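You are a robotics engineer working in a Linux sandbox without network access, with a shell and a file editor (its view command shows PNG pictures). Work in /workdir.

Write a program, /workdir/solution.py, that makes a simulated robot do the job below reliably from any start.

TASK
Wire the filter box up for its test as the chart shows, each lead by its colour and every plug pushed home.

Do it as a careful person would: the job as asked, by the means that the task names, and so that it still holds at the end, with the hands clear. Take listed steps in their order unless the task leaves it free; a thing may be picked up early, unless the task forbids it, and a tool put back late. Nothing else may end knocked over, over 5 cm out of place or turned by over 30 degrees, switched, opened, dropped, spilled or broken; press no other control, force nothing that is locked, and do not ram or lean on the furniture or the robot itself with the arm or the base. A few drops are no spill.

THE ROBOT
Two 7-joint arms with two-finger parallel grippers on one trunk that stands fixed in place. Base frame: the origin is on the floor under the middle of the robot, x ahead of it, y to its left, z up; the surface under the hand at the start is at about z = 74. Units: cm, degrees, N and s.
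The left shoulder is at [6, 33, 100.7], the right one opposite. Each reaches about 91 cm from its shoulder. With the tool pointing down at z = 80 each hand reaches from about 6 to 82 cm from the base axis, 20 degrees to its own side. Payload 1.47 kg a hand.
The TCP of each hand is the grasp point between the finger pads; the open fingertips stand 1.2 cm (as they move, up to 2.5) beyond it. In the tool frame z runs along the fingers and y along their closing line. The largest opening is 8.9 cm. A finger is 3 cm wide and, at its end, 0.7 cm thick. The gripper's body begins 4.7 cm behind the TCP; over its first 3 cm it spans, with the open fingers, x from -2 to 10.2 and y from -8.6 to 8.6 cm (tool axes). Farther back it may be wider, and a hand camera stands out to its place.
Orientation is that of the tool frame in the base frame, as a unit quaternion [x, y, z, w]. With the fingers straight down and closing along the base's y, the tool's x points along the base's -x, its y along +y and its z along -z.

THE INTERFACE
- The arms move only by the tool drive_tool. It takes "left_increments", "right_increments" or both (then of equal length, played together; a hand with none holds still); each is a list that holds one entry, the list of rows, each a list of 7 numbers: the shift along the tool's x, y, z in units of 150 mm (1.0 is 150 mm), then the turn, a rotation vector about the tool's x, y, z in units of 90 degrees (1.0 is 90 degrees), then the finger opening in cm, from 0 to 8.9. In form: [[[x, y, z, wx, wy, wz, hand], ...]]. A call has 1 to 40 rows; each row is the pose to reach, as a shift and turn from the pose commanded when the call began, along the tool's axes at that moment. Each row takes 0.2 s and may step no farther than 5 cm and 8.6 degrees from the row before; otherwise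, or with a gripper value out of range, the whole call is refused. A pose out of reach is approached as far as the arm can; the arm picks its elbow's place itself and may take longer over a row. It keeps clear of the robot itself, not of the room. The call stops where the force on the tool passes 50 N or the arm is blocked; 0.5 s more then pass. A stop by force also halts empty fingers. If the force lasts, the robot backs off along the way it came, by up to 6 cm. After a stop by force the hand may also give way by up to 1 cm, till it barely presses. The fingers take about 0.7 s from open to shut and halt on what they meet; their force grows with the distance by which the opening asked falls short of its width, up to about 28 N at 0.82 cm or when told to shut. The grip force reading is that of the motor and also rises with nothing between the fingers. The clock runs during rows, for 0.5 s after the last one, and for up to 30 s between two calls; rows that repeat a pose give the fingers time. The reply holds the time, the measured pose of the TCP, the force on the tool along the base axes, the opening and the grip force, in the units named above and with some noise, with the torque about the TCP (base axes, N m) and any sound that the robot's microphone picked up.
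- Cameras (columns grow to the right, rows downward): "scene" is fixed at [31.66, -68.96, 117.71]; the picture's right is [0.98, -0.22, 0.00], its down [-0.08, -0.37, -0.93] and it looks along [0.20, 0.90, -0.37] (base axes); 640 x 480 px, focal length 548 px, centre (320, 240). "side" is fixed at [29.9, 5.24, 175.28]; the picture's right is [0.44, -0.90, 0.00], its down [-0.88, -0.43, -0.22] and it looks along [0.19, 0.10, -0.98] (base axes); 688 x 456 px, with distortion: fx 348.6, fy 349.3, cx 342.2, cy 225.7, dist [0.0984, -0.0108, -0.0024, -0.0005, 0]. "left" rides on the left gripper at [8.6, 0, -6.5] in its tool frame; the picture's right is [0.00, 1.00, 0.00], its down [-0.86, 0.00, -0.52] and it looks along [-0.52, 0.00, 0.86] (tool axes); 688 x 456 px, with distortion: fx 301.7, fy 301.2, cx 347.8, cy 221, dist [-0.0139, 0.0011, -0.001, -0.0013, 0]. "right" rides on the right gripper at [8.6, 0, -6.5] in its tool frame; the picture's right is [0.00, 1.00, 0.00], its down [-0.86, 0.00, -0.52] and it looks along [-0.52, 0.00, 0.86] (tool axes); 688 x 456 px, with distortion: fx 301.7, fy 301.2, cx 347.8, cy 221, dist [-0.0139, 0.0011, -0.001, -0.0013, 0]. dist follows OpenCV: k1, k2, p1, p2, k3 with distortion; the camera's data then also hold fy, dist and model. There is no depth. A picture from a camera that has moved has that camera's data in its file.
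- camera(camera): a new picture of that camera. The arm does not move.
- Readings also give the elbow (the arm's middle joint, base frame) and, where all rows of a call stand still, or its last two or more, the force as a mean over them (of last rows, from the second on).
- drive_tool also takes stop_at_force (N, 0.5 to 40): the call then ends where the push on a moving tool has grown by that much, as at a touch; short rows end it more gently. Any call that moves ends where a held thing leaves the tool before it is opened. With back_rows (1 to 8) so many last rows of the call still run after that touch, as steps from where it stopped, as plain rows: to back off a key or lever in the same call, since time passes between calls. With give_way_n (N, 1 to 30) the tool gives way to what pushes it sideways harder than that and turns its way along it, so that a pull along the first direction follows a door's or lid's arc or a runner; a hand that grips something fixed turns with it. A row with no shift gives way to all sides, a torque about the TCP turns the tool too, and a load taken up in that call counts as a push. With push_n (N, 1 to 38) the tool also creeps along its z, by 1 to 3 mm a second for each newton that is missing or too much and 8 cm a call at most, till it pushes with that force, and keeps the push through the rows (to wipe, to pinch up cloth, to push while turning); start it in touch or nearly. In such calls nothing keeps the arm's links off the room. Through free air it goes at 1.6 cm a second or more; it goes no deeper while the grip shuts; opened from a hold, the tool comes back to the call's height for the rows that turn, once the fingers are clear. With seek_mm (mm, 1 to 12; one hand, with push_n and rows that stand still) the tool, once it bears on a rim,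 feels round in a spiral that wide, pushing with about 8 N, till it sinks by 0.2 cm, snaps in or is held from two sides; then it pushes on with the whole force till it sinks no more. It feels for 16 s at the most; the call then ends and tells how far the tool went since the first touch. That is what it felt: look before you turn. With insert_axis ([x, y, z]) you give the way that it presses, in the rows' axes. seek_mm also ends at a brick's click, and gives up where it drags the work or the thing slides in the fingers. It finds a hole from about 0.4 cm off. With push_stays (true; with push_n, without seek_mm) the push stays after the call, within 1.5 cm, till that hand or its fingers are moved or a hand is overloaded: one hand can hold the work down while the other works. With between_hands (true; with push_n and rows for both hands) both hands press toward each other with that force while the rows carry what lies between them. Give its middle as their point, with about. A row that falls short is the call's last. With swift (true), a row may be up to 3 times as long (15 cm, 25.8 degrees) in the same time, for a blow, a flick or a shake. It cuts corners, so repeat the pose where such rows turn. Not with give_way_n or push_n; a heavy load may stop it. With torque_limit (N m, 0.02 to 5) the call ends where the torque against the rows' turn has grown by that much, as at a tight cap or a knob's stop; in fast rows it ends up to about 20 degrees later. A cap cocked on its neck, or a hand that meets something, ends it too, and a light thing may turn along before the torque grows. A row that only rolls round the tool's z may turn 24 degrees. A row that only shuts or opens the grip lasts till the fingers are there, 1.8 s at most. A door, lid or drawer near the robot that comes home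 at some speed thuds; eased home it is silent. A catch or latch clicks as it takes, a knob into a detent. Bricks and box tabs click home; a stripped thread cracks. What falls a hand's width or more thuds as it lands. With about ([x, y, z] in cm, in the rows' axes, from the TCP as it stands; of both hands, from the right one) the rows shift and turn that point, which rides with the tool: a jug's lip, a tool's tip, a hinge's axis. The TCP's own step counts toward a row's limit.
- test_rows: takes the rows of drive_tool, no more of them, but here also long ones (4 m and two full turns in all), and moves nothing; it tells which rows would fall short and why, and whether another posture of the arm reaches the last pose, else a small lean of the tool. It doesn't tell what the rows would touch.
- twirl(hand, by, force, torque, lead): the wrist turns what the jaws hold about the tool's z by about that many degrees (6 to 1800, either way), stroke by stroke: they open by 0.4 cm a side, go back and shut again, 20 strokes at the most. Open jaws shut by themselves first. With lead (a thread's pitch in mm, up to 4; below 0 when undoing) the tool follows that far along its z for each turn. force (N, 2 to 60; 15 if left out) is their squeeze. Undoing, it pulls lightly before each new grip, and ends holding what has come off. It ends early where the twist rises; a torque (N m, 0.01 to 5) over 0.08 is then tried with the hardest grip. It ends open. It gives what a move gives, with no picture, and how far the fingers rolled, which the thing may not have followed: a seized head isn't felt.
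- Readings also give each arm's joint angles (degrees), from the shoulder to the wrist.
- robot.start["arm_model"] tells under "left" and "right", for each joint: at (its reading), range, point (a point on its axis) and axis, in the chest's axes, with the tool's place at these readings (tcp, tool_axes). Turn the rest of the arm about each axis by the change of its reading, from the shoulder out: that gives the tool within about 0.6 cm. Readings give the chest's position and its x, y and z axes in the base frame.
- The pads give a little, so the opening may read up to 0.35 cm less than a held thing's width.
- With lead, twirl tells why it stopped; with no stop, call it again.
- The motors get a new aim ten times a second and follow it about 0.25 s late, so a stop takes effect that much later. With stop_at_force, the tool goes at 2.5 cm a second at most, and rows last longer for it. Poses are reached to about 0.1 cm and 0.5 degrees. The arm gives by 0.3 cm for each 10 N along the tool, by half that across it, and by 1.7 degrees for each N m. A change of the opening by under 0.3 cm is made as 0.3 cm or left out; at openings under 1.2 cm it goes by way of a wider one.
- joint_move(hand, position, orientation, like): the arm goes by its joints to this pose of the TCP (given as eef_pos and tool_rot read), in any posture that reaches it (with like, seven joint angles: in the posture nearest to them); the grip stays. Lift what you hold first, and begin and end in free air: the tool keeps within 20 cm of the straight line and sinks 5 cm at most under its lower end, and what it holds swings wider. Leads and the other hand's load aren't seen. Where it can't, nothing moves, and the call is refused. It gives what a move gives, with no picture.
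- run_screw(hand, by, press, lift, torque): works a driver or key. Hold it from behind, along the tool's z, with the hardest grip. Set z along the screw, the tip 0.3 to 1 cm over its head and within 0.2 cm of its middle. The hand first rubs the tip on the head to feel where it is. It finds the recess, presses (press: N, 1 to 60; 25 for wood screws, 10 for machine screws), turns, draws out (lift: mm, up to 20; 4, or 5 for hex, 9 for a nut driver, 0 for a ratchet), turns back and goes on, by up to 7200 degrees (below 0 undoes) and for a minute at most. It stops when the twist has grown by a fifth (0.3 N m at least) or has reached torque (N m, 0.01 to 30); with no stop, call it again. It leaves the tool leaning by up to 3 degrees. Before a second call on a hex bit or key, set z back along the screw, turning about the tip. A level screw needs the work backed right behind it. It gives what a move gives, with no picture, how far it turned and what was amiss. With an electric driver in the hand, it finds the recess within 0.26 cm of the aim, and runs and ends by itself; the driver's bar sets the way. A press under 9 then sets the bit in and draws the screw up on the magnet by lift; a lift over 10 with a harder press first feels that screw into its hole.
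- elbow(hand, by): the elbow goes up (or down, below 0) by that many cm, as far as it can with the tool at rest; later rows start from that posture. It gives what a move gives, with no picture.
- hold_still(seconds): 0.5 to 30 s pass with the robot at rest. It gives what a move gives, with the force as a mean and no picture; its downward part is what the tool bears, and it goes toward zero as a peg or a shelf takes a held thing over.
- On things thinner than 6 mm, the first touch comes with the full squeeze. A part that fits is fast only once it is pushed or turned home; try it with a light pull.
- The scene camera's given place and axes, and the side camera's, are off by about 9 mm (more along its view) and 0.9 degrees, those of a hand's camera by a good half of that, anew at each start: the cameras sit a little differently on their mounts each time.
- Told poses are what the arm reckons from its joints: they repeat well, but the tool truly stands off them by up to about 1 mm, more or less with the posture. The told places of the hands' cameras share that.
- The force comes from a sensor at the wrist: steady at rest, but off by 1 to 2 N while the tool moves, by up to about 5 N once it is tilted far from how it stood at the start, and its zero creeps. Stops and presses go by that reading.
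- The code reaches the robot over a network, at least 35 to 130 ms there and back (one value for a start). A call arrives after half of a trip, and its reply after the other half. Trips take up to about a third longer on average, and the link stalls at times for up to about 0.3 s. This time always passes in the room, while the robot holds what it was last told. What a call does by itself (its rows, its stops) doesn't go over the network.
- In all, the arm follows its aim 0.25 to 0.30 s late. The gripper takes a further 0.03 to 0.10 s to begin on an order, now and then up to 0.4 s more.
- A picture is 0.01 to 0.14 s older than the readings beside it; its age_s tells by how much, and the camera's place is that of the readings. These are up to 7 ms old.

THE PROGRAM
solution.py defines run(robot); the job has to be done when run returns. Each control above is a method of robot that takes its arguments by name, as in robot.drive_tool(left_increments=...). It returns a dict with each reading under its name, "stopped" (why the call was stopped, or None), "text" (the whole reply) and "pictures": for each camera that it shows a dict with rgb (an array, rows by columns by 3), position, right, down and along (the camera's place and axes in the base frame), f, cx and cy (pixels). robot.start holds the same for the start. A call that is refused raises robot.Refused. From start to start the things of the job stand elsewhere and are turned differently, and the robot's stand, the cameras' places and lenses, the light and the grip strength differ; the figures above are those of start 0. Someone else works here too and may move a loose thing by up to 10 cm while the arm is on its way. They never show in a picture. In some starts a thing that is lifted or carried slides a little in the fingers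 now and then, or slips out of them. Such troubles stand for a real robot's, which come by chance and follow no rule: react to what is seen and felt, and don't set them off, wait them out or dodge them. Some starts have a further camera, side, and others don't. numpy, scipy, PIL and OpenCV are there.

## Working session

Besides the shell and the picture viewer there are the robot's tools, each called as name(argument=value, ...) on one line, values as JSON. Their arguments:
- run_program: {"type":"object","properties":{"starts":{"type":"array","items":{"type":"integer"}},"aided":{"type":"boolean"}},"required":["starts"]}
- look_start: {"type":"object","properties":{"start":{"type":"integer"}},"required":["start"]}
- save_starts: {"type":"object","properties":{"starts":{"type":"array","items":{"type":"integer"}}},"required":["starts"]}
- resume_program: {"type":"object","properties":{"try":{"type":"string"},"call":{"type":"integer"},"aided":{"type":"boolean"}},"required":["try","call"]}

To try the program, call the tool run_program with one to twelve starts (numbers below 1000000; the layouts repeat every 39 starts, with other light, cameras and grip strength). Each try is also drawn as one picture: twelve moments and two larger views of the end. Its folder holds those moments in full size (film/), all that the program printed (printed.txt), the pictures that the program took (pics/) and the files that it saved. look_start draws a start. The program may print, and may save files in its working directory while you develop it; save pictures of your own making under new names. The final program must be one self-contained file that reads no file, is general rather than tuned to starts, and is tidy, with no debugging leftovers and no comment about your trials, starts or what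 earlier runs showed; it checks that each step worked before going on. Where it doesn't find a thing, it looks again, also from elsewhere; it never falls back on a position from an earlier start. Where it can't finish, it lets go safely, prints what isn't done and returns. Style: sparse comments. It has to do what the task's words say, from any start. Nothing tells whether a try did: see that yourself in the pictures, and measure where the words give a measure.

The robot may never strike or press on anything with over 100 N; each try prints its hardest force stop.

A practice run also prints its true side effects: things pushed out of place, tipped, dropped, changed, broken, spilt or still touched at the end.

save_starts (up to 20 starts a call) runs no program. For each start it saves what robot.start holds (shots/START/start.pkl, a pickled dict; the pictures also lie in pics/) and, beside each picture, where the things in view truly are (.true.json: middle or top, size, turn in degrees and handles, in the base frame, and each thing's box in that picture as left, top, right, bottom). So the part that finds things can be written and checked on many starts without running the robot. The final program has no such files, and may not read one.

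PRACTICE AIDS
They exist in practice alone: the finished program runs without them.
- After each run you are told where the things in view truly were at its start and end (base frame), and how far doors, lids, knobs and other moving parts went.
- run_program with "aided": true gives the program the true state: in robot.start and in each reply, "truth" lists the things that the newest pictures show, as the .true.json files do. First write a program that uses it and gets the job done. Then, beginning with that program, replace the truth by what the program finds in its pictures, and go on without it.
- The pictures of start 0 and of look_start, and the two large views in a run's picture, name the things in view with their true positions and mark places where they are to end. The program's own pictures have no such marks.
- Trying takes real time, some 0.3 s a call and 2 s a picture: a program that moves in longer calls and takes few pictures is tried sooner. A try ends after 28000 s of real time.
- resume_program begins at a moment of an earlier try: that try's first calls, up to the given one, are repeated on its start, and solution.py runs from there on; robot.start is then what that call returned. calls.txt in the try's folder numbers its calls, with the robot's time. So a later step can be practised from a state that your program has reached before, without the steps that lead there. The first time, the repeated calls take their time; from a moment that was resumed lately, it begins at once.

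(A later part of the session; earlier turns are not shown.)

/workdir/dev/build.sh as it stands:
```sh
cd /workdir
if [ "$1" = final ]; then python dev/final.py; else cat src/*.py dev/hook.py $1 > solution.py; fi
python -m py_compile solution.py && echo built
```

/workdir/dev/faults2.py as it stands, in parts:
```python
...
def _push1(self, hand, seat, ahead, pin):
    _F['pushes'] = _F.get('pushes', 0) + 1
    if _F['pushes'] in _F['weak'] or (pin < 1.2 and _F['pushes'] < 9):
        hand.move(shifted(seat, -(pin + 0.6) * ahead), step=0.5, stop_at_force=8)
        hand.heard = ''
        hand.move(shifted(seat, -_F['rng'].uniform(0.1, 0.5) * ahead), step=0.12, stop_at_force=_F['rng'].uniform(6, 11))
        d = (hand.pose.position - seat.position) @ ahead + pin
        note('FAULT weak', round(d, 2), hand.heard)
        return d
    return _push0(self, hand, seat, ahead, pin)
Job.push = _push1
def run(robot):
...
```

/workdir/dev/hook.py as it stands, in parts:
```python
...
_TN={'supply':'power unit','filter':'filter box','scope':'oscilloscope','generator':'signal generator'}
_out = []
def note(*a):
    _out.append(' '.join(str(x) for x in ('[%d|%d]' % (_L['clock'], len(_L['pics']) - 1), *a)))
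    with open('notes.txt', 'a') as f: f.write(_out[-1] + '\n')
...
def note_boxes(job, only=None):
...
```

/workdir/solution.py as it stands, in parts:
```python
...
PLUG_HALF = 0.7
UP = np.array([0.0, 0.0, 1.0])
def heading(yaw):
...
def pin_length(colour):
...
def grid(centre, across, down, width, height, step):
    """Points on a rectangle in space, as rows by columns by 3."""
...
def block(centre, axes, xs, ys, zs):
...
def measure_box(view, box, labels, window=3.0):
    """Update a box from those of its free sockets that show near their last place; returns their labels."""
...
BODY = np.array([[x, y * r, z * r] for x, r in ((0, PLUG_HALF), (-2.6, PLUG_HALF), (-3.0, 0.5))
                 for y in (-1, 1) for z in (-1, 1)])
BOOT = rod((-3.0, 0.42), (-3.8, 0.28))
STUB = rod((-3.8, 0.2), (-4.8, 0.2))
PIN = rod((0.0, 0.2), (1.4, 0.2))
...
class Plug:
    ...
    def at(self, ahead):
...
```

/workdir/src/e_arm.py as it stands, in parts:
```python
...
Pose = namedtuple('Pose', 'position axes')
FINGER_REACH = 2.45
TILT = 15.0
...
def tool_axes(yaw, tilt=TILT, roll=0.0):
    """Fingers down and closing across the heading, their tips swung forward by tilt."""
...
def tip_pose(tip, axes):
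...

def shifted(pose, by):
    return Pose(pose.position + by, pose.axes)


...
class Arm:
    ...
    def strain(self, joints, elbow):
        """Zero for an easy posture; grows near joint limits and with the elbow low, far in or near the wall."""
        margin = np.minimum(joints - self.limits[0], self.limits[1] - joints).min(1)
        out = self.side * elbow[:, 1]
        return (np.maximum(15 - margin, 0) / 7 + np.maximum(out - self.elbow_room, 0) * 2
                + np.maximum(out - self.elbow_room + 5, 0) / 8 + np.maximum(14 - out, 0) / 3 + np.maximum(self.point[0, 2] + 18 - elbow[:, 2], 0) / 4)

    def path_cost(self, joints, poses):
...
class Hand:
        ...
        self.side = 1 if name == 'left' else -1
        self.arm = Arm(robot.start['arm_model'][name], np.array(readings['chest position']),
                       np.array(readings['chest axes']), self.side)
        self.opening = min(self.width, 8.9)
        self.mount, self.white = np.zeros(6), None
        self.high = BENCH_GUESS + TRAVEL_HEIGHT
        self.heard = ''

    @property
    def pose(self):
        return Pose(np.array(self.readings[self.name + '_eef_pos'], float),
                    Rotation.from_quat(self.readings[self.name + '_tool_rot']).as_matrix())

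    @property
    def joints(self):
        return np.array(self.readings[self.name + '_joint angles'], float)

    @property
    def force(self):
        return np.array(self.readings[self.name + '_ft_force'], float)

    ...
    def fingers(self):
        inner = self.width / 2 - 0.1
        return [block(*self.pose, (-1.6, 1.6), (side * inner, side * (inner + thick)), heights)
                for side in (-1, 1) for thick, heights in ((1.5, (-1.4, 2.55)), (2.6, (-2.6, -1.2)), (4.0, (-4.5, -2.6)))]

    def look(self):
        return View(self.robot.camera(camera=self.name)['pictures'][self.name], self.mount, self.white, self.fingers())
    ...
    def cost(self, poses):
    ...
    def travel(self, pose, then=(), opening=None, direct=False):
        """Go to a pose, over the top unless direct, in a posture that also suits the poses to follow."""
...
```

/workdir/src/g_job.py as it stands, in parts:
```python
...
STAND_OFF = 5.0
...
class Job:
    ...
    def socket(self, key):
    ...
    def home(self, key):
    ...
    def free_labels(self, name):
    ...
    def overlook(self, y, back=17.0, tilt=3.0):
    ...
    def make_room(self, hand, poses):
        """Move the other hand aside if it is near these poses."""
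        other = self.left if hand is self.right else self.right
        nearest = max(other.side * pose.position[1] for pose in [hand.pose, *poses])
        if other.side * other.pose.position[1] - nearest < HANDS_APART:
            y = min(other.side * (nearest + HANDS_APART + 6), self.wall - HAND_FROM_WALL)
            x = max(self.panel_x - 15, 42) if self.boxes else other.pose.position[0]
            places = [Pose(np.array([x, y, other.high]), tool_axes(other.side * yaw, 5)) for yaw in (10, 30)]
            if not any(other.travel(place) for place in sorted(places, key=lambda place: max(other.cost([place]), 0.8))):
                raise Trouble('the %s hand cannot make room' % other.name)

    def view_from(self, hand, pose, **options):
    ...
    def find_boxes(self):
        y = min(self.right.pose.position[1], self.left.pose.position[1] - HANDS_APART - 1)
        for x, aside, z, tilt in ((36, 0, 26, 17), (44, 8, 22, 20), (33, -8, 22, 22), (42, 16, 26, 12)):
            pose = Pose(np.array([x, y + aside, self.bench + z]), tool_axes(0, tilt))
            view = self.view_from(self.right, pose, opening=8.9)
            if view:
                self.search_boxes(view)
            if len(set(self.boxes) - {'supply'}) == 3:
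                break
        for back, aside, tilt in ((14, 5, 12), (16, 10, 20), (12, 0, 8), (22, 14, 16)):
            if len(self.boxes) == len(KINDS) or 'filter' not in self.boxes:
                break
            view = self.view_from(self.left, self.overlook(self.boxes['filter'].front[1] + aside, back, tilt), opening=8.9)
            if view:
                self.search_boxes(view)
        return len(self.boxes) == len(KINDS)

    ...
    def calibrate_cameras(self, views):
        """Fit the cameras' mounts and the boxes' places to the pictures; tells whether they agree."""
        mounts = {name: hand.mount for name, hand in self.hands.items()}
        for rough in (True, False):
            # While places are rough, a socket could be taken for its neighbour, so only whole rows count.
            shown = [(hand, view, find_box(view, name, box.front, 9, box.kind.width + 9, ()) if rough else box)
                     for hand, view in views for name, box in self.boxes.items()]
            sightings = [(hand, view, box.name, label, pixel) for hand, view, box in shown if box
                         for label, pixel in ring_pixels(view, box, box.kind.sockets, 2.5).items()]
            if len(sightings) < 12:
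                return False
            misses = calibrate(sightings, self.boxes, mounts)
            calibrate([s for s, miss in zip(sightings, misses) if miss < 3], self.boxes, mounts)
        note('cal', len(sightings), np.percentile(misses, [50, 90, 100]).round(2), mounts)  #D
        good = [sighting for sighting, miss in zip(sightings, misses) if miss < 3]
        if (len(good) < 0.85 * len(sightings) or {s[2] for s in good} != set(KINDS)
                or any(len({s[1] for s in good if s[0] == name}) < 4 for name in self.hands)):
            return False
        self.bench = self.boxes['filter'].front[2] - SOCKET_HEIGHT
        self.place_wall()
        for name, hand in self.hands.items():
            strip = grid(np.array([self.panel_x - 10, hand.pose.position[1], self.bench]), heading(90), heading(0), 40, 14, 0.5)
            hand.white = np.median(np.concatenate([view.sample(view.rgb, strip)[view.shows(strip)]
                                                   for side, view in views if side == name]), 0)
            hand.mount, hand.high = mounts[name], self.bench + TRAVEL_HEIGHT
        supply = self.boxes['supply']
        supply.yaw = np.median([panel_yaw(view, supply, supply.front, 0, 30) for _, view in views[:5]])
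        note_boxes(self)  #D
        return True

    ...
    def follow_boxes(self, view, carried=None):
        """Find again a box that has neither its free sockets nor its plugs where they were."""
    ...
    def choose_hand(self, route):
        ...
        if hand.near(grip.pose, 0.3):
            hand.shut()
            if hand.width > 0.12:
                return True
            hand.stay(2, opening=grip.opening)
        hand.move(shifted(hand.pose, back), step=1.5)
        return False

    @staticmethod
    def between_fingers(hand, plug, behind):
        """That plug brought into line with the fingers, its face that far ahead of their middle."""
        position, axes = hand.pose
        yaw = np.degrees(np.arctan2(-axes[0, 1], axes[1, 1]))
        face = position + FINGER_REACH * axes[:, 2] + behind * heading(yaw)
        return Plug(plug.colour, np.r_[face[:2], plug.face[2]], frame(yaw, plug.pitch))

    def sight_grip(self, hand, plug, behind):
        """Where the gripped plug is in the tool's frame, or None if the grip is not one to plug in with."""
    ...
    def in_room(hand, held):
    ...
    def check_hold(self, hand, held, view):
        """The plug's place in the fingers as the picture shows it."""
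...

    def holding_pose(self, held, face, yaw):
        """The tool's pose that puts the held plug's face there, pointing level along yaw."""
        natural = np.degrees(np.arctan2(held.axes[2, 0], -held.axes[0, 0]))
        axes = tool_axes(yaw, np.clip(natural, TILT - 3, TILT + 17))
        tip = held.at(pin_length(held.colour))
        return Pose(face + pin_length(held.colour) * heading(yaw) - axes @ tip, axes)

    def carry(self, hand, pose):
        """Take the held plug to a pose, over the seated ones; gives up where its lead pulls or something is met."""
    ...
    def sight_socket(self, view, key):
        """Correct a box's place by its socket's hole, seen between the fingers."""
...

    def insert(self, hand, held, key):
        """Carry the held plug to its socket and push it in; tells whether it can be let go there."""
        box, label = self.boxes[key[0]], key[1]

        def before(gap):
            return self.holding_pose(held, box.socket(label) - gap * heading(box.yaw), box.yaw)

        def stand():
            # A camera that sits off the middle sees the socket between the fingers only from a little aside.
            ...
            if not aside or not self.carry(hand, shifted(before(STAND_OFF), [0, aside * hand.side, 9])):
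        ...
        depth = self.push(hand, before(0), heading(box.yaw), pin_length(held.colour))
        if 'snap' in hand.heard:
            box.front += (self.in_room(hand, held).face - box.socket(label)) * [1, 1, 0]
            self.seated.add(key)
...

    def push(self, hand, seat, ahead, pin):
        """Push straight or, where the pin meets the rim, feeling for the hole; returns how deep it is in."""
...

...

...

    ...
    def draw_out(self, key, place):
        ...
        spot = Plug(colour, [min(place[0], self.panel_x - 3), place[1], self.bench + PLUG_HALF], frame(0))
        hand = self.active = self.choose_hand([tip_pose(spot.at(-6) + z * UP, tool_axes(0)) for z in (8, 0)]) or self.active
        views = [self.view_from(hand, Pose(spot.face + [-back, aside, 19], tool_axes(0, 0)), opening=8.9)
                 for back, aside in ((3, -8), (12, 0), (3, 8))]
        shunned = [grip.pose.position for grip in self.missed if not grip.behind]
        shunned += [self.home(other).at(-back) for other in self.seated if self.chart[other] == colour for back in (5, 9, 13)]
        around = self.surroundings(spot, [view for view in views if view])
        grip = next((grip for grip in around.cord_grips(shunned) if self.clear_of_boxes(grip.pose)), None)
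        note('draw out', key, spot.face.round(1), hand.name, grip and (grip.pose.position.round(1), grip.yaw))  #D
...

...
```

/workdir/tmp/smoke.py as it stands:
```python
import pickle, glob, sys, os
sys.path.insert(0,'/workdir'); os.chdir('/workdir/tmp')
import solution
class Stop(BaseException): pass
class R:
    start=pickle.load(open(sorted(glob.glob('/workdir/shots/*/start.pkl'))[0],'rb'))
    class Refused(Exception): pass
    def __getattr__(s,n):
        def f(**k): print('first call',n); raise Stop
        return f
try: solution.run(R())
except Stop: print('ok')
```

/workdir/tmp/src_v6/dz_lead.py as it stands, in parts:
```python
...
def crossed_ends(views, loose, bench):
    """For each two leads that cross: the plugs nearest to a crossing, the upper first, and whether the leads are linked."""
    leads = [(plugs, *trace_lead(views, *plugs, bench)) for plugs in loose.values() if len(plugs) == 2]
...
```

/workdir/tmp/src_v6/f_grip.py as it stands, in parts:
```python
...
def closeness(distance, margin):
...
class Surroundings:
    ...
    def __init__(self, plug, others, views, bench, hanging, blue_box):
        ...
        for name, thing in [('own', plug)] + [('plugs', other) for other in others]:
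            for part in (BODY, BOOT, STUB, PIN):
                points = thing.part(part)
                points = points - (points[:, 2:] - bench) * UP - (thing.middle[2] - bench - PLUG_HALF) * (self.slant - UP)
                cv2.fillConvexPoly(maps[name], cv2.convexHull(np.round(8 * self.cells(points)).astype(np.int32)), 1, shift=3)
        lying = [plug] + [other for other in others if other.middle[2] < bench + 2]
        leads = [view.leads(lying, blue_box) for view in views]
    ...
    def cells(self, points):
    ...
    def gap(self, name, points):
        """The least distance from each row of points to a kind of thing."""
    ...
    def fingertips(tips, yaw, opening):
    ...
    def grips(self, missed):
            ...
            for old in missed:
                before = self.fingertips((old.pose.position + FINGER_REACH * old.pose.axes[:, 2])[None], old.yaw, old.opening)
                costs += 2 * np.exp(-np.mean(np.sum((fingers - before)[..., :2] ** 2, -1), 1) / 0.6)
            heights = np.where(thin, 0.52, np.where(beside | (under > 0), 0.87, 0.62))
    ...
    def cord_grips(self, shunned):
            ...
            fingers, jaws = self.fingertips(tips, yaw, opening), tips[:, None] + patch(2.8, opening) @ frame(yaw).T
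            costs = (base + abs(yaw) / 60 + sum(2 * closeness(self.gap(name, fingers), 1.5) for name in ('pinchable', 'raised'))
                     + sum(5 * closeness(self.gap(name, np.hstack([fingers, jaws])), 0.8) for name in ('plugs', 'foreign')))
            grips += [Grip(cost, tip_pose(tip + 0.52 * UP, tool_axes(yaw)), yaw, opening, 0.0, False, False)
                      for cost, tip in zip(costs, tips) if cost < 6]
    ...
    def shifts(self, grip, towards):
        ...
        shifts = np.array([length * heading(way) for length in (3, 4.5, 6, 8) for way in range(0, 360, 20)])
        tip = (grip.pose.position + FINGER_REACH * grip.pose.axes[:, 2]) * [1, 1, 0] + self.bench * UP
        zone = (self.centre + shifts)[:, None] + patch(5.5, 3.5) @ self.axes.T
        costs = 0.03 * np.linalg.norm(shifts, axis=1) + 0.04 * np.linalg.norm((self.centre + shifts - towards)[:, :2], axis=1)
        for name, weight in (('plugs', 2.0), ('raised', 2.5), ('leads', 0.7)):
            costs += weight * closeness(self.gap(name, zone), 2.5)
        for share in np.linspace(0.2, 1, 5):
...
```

```bash
cd /workdir; grep -H -E "Stopped|Not plugged|Error" runs/0[2-4]*/printed.txt | grep -v 037_ | cut -c1-170; python - <<'E'
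def edit(p, pairs):
    s=open(p).read()
    for a,b in pairs:
        assert s.count(a)==1,(p,a,s.count(a)); s=s.replace(a,b)
    open(p,'w').write(s)
edit('src/dz_lead.py',[('"""For each two leads that cross: the plugs nearest to a crossing, the upper first, and whether the leads are linked."""',
 '"""For two leads that cross: the plugs nearest to a crossing, the upper first, and whether they are linked."""')])
edit('src/e_arm.py',[
("""        return (np.maximum(15 - margin, 0) / 7 + np.maximum(out - self.elbow_room, 0) * 2
                + np.maximum(out - self.elbow_room + 5, 0) / 8 + np.maximum(14 - out, 0) / 3 + np.maximum(self.point[0, 2] + 18 - elbow[:, 2], 0) / 4)
""","""        terms = ((15 - margin) / 7, (out - self.elbow_room) * 2, (out - self.elbow_room + 5) / 8, (14 - out) / 3,
                 (self.point[0, 2] + 18 - elbow[:, 2]) / 4)
        return np.maximum(terms, 0).sum(0)
"""),
("""        inner = self.width / 2 - 0.1
        return [block(*self.pose, (-1.6, 1.6), (side * inner, side * (inner + thick)), heights)
                for side in (-1, 1) for thick, heights in ((1.5, (-1.4, 2.55)), (2.6, (-2.6, -1.2)), (4.0, (-4.5, -2.6)))]
""","""        inner = self.width / 2 - 0.1
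        sections = ((1.5, (-1.4, 2.55)), (2.6, (-2.6, -1.2)), (4.0, (-4.5, -2.6)))
        return [block(*self.pose, (-1.6, 1.6), (side * inner, side * (inner + thick)), heights)
                for side in (-1, 1) for thick, heights in sections]
"""),
("""    @property
    def force(self):
        return np.array(self.readings[self.name + '_ft_force'], float)

""",""),
])
edit('src/f_grip.py',[
("""            for part in (BODY, BOOT, STUB, PIN):
                points = thing.part(part)
                points = points - (points[:, 2:] - bench) * UP - (thing.middle[2] - bench - PLUG_HALF) * (self.slant - UP)
                cv2.fillConvexPoly(maps[name], cv2.convexHull(np.round(8 * self.cells(points)).astype(np.int32)), 1, shift=3)
""","""            lean = (thing.middle[2] - bench - PLUG_HALF) * (self.slant - UP)
            for part in (BODY, BOOT, STUB, PIN):
                corners = np.round(8 * self.cells(thing.part(part) * [1, 1, 0] + bench * UP - lean)).astype(np.int32)
                cv2.fillConvexPoly(maps[name], cv2.convexHull(corners), 1, shift=3)
"""),
("""                before = self.fingertips((old.pose.position + FINGER_REACH * old.pose.axes[:, 2])[None], old.yaw, old.opening)
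""","""                before = self.fingertips(tip_of(old.pose)[None], old.yaw, old.opening)
"""),
("""            costs = (base + abs(yaw) / 60 + sum(2 * closeness(self.gap(name, fingers), 1.5) for name in ('pinchable', 'raised'))
                     + sum(5 * closeness(self.gap(name, np.hstack([fingers, jaws])), 0.8) for name in ('plugs', 'foreign')))
""","""            both = np.hstack([fingers, jaws])
            costs = (base + abs(yaw) / 60
                     + sum(2 * closeness(self.gap(name, fingers), 1.5) for name in ('pinchable', 'raised'))
                     + sum(5 * closeness(self.gap(name, both), 0.8) for name in ('plugs', 'foreign')))
"""),
("""        tip = (grip.pose.position + FINGER_REACH * grip.pose.axes[:, 2]) * [1, 1, 0] + self.bench * UP
""","""        tip = tip_of(grip.pose) * [1, 1, 0] + self.bench * UP
"""),
("""        costs = 0.03 * np.linalg.norm(shifts, axis=1) + 0.04 * np.linalg.norm((self.centre + shifts - towards)[:, :2], axis=1)
""","""        costs = 0.03 * np.linalg.norm(shifts, axis=1)
        costs += 0.04 * np.linalg.norm((self.centre + shifts - towards)[:, :2], axis=1)
"""),
])
edit('src/e_arm.py',[("""def shifted(pose, by):""","""def tip_of(pose):
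    return pose.position + FINGER_REACH * pose.axes[:, 2]


def shifted(pose, by):""")])
s=open('src/g_job.py').read()
a=s.index("    def insert(self, hand, held, key):"); b=s.index("        if 'snap' in hand.heard:\n            box.front +=")
s=s[:a]+'''    def line_up(self, hand, held, key):
        """Bring the held plug before its socket; returns its place in the fingers, or None if that fails."""
        box = self.boxes[key[0]]
        lookouts, measured = [np.array([0, aside * hand.side, 9]) for aside in (3.5, -3.5)], []
        # A camera that sits off the middle sees the socket between the fingers only from a little aside.
        aside = 0.42 * hand.mount[0]
        while self.carry(hand, shifted(self.holding_pose(held, key, STAND_OFF), aside * heading(box.yaw + 90))):
            view = hand.look()
            held = self.check_hold(hand, held, view)
            if self.sight_socket(view, key) or key[1] in measured:
                return held
            if not lookouts or not self.carry(hand, shifted(self.holding_pose(held, key, STAND_OFF), lookouts.pop())):
                break
            view = hand.look()
            self.follow_boxes(view, key)
            measured = measure_box(view, box, self.free_labels(box.name))
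            note('high look', measured)  #D
            note_boxes(self, box.name)  #D
        return None

    def insert(self, hand, held, key):
        """Carry the held plug to its socket and push it in; tells whether it can be let go there."""
        box, held = self.boxes[key[0]], self.line_up(hand, held, key)
        if held is None:
            return False
        depth = self.push(hand, self.holding_pose(held, key, 0), heading(box.yaw), pin_length(held.colour))
'''+s[b:]
open('src/g_job.py','w').write(s)
edit('src/g_job.py',[
("box.front += (self.in_room(hand, held).face - box.socket(label)) * [1, 1, 0]","box.front += (self.in_room(hand, held).face - self.socket(key)) * [1, 1, 0]"),
('''    def holding_pose(self, held, face, yaw):
        """The tool's pose that puts the held plug's face there, pointing level along yaw."""
        natural = np.degrees(np.arctan2(held.axes[2, 0], -held.axes[0, 0]))
        axes = tool_axes(yaw, np.clip(natural, TILT - 3, TILT + 17))
        tip = held.at(pin_length(held.colour))
        return Pose(face + pin_length(held.colour) * heading(yaw) - axes @ tip, axes)
''','''    def holding_pose(self, held, key, gap):
        """The tool's pose with the held plug level, in line with a socket and that far from home."""
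        yaw, pin = self.boxes[key[0]].yaw, pin_length(held.colour)
        natural = np.degrees(np.arctan2(held.axes[2, 0], -held.axes[0, 0]))
        axes = tool_axes(yaw, np.clip(natural, TILT - 3, TILT + 17))
        return Pose(self.socket(key) + (pin - gap) * heading(yaw) - axes @ held.at(pin), axes)
'''),
("    def push(self, hand, seat, ahead, pin):","    @staticmethod\n    def push(hand, seat, ahead, pin):"),
("""            if not any(other.travel(place) for place in sorted(places, key=lambda place: max(other.cost([place]), 0.8))):
""","""            places.sort(key=lambda place: max(other.cost([place]), 0.8))
            if not any(other.travel(place) for place in places):
"""),
("""            view = self.view_from(self.left, self.overlook(self.boxes['filter'].front[1] + aside, back, tilt), opening=8.9)
""","""            pose = self.overlook(self.boxes['filter'].front[1] + aside, back, tilt)
            view = self.view_from(self.left, pose, opening=8.9)
"""),
("""            strip = grid(np.array([self.panel_x - 10, hand.pose.position[1], self.bench]), heading(90), heading(0), 40, 14, 0.5)
""","""            centre = np.array([self.panel_x - 10, hand.pose.position[1], self.bench])
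            strip = grid(centre, heading(90), heading(0), 40, 14, 0.5)
"""),
("""        hand = self.active = self.choose_hand([tip_pose(spot.at(-6) + z * UP, tool_axes(0)) for z in (8, 0)]) or self.active
""","""        reach = [tip_pose(spot.at(-6) + height * UP, tool_axes(0)) for height in (8, 0)]
        hand = self.active = self.choose_hand(reach) or self.active
"""),
("""        shunned += [self.home(other).at(-back) for other in self.seated if self.chart[other] == colour for back in (5, 9, 13)]
""","""        shunned += [self.home(other).at(-back) for other in self.seated if self.chart[other] == colour
                    for back in (5, 9, 13)]
"""),
("""        position, axes = hand.pose
        yaw = np.degrees(np.arctan2(-axes[0, 1], axes[1, 1]))
        face = position + FINGER_REACH * axes[:, 2] + behind * heading(yaw)
""","""        closing = hand.pose.axes[:, 1]
        yaw = np.degrees(np.arctan2(-closing[0], closing[1]))
        face = tip_of(hand.pose) + behind * heading(yaw)
"""),
])
s=open('dev/hook.py').read()
s=s.replace("_out = []\n","_out = []\nHand.force = property(lambda self: np.array(self.readings[self.name + '_ft_force'], float))\n",1)
open('dev/hook.py','w').write(s)
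E
sed -i 's/^Job.push = _push1/Job.push = _push1/; s/return _push0(self, hand, seat, ahead, pin)/return _push0(hand, seat, ahead, pin)/' dev/faults.py dev/faults2.py
bash dev/build.sh final; python tmp/unused.py; awk 'length>120 {print FNR": "$0}' solution.py; python tmp/smoke.py | tail -2; sed -n '/    def press_home/,$p' solution.py
```

```text
runs/031_start1181/printed.txt:Not plugged in: generator OUT, scope TRIG
runs/032_start2003/printed.txt:Not plugged in: generator OUT, scope TRIG, scope CH A, filter IN, filter OUT, filter 9V, supply 9V
runs/032_start2006/printed.txt:Not plugged in: generator OUT
runs/034_start2016/printed.txt:Not plugged in: generator SYNC, generator OUT
runs/035_start2023/printed.txt:Not plugged in: scope CH A, filter IN, filter OUT
built
func run
first call drive_tool
ok
    def press_home(self, key):
        """Grip a plug that stands in its socket and push it as far as it goes."""
        grip = Grip(0, self.seat_pose(key, 0.7), self.boxes[key[0]].yaw, OPEN, GRIP_BEHIND_FACE, False, True)
        route = self.route(grip)
        hand = self.active = self.choose_hand(route) or self.active
        self.make_room(hand, route)
        if not hand.travel(route[0], route[1:], opening=OPEN, direct=hand.near(route[0], 10)):
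            return
        seen, gap = self.sight_seat(hand.look(), key)
        snapped = key in self.seated
        if seen.match < 0.5 or gap > 0.35:
            self.seated.discard(key)
        grip = grip._replace(pose=shifted(self.seat_pose(key, 0.3), (seen.face - self.socket(key)) * [1, 1, 0]))
        if seen.match > 0.5 and self.close_on(hand, grip):
            hand.heard, ahead = '', heading(grip.yaw)
            if abs(hand.width - 2 * PLUG_HALF) < 0.2:
                hand.move(shifted(hand.pose, (gap + 3) * ahead), step=0.15, stop_at_force=24)
                if key not in self.seated and 'snap' not in hand.heard:
                    # A plug that droops jams under a straight push.
                    hand.feel_in(ahead)
                if snapped or 'snap' in hand.heard or gap < 0.2:
                    self.seated.add(key)
            self.let_go(hand)

    def connect(self, plug, key):
        """One try at a plug: into its socket or, if it lies badly, out into the open."""
        grips = self.best_grips(self.surroundings(plug, []))
        choices = ((self.choose_hand(self.route(grip, goal)), grip, goal) for goal in (key, None) for grip in grips[:4])
        hand, grip, goal = next((choice for choice in choices if choice[0]), (None, None, None))
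        if hand is None:
            return
        self.active = hand
        around = self.inspect(hand, plug, self.route(grip, goal))
        if around is None:
            return
        for grip in self.best_grips(around):
            if hand.arm.path_cost(hand.joints[None], [hand.pose, *self.route(grip)])[0] < 6:
                break
        else:
            return
        place = self.open_place(around, grip, key, 0 if goal else -np.clip(grip.yaw, -35, 35))
        if not self.close_on(hand, grip, place):
            self.missed.append(grip)
            return
        held = None
        if grip.firm and goal and key not in self.awkward:
            held = self.sight_grip(hand, around.plug, grip.behind)
        if held is None:
            self.awkward.discard(key)
            self.missed.append(grip)
            self.shift_to(hand, around, place)
            if goal and 0.12 < hand.width < 2 * PLUG_HALF + 0.3:
                held = self.regrip(hand, plug.colour, grip.behind)
        taken = hand.pose
        if held and self.insert(hand, held, key):
            self.loose[plug.colour].remove(around.plug)
        elif held and hand.width > PLUG_HALF:
            self.awkward.add(key)
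            self.put_back(hand, taken)
        self.let_go(hand)

    def draw_out(self, key, place):
        """For a plug that hangs, hides or defies the grip: pinch its lead near that place and draw it into the open."""
        colour = self.chart[key]
        spot = Plug(colour, [min(place[0], self.panel_x - 3), place[1], self.bench + PLUG_HALF], frame(0))
        reach = [tip_pose(spot.at(-6) + height * UP, tool_axes(0)) for height in (8, 0)]
        hand = self.active = self.choose_hand(reach) or self.active
        views = [self.view_from(hand, Pose(spot.face + [-back, aside, 19], tool_axes(0, 0)), opening=8.9)
                 for back, aside in ((3, -8), (12, 0), (3, 8))]
        shunned = [grip.pose.position for grip in self.missed if not grip.behind]
        shunned += [self.home(other).at(-back) for other in self.seated if self.chart[other] == colour
                    for back in (5, 9, 13)]
        around = self.surroundings(spot, [view for view in views if view])
        grip = next((grip for grip in around.cord_grips(shunned) if self.clear_of_boxes(grip.pose)), None)
        if grip is None:
            return
        route = self.route(grip)
        self.make_room(hand, route)
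        if hand.travel(route[0], route[1:], opening=grip.opening) and self.close_on(hand, grip):
            pull = [-9 if grip.pose.position[0] > self.panel_x - 21 else 9, 0, 0.3]
            hand.move(Pose(grip.pose.position + pull, tool_axes(grip.yaw / 2)), step=0.5, stop_at_force=6)
            self.let_go(hand)
        else:
            self.missed.append(grip)

    def attend(self, plug, key):
        """One go at a socket, whose plug may be missing; returns where to look afterwards."""
        failures = self.failures[key]
        if plug is None:
            self.draw_out(key, self.socket(key) if failures % 2 else self.last_seen.get(key, self.socket(key)))
        elif failures % 4 == 3:
            self.draw_out(key, plug.face)
        else:
            self.connect(plug, key)
        self.rise(self.active)
        if key in self.seated:
            return self.active.pose.position[1]
        self.failures[key] += 1
        return (plug.middle if plug else self.active.pose.position)[1] + (0, 7, -7, 0)[failures % 4]

    def wire(self):
        self.study_leads()
        for _ in range(ROUNDS):
            if not self.unsure and not self.pairs():
                if not self.open_sockets():
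                    # Handling the other leads can work a plug loose, so each gets a last push.
                    for key in sorted(self.seated, key=lambda key: self.socket(key)[1]):
                        self.press_home(key)
                self.survey()
            if not self.open_sockets():
                return
            self.last_seen.update((key, plug.face) for plug, key in self.pairs())
            if self.unsure:
                self.press_home(self.unsure.pop())
                y = self.active.pose.position[1]
            else:
                y = self.attend(*(self.ranked()[0] if self.pairs() else (None, self.open_sockets()[0])))
            self.take_stock(self.active, self.overlook(y))

    def withdraw(self):
        for hand in self.hands.values():
            if hand.opening < PLUG_HALF:
                self.lower(hand, self.bench + PLUG_HALF + FINGER_REACH)
                self.let_go(hand)
            hand.move(raised(hand.pose, hand.high))


def run(robot):
    job = Job(robot)
    try:
        job.take_bearings()
        job.find_chart()
        job.wire()
    except (Trouble, robot.Refused) as trouble:
        print('Stopped:', trouble)
    job.withdraw()
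    missing = ['%s %s' % key for key in job.open_sockets()] if job.chart else ['all']
    if missing:
        print('Not plugged in:', ', '.join(missing))
```

```bash
cd /workdir; python - <<'E'
p='src/g_job.py'; s=open(p).read()
s=s.replace("        aside = 0.42 * hand.mount[0]\n","        offset = 0.42 * hand.mount[0]\n").replace("STAND_OFF), aside * heading(box.yaw + 90))):","STAND_OFF), offset * heading(box.yaw + 90))):")
open(p,'w').write(s)
E
bash dev/build.sh; python tmp/smoke.py | tail -1; bash dev/build.sh final; awk 'length>120 {print FNR": "$0}' solution.py; python tmp/smoke.py | tail -1; cp solution.py tmp/final_a.py; md5sum solution.py
```

```text
built
ok
built
ok
305407434afc76db6fd4ade8da6da28f  solution.py
```

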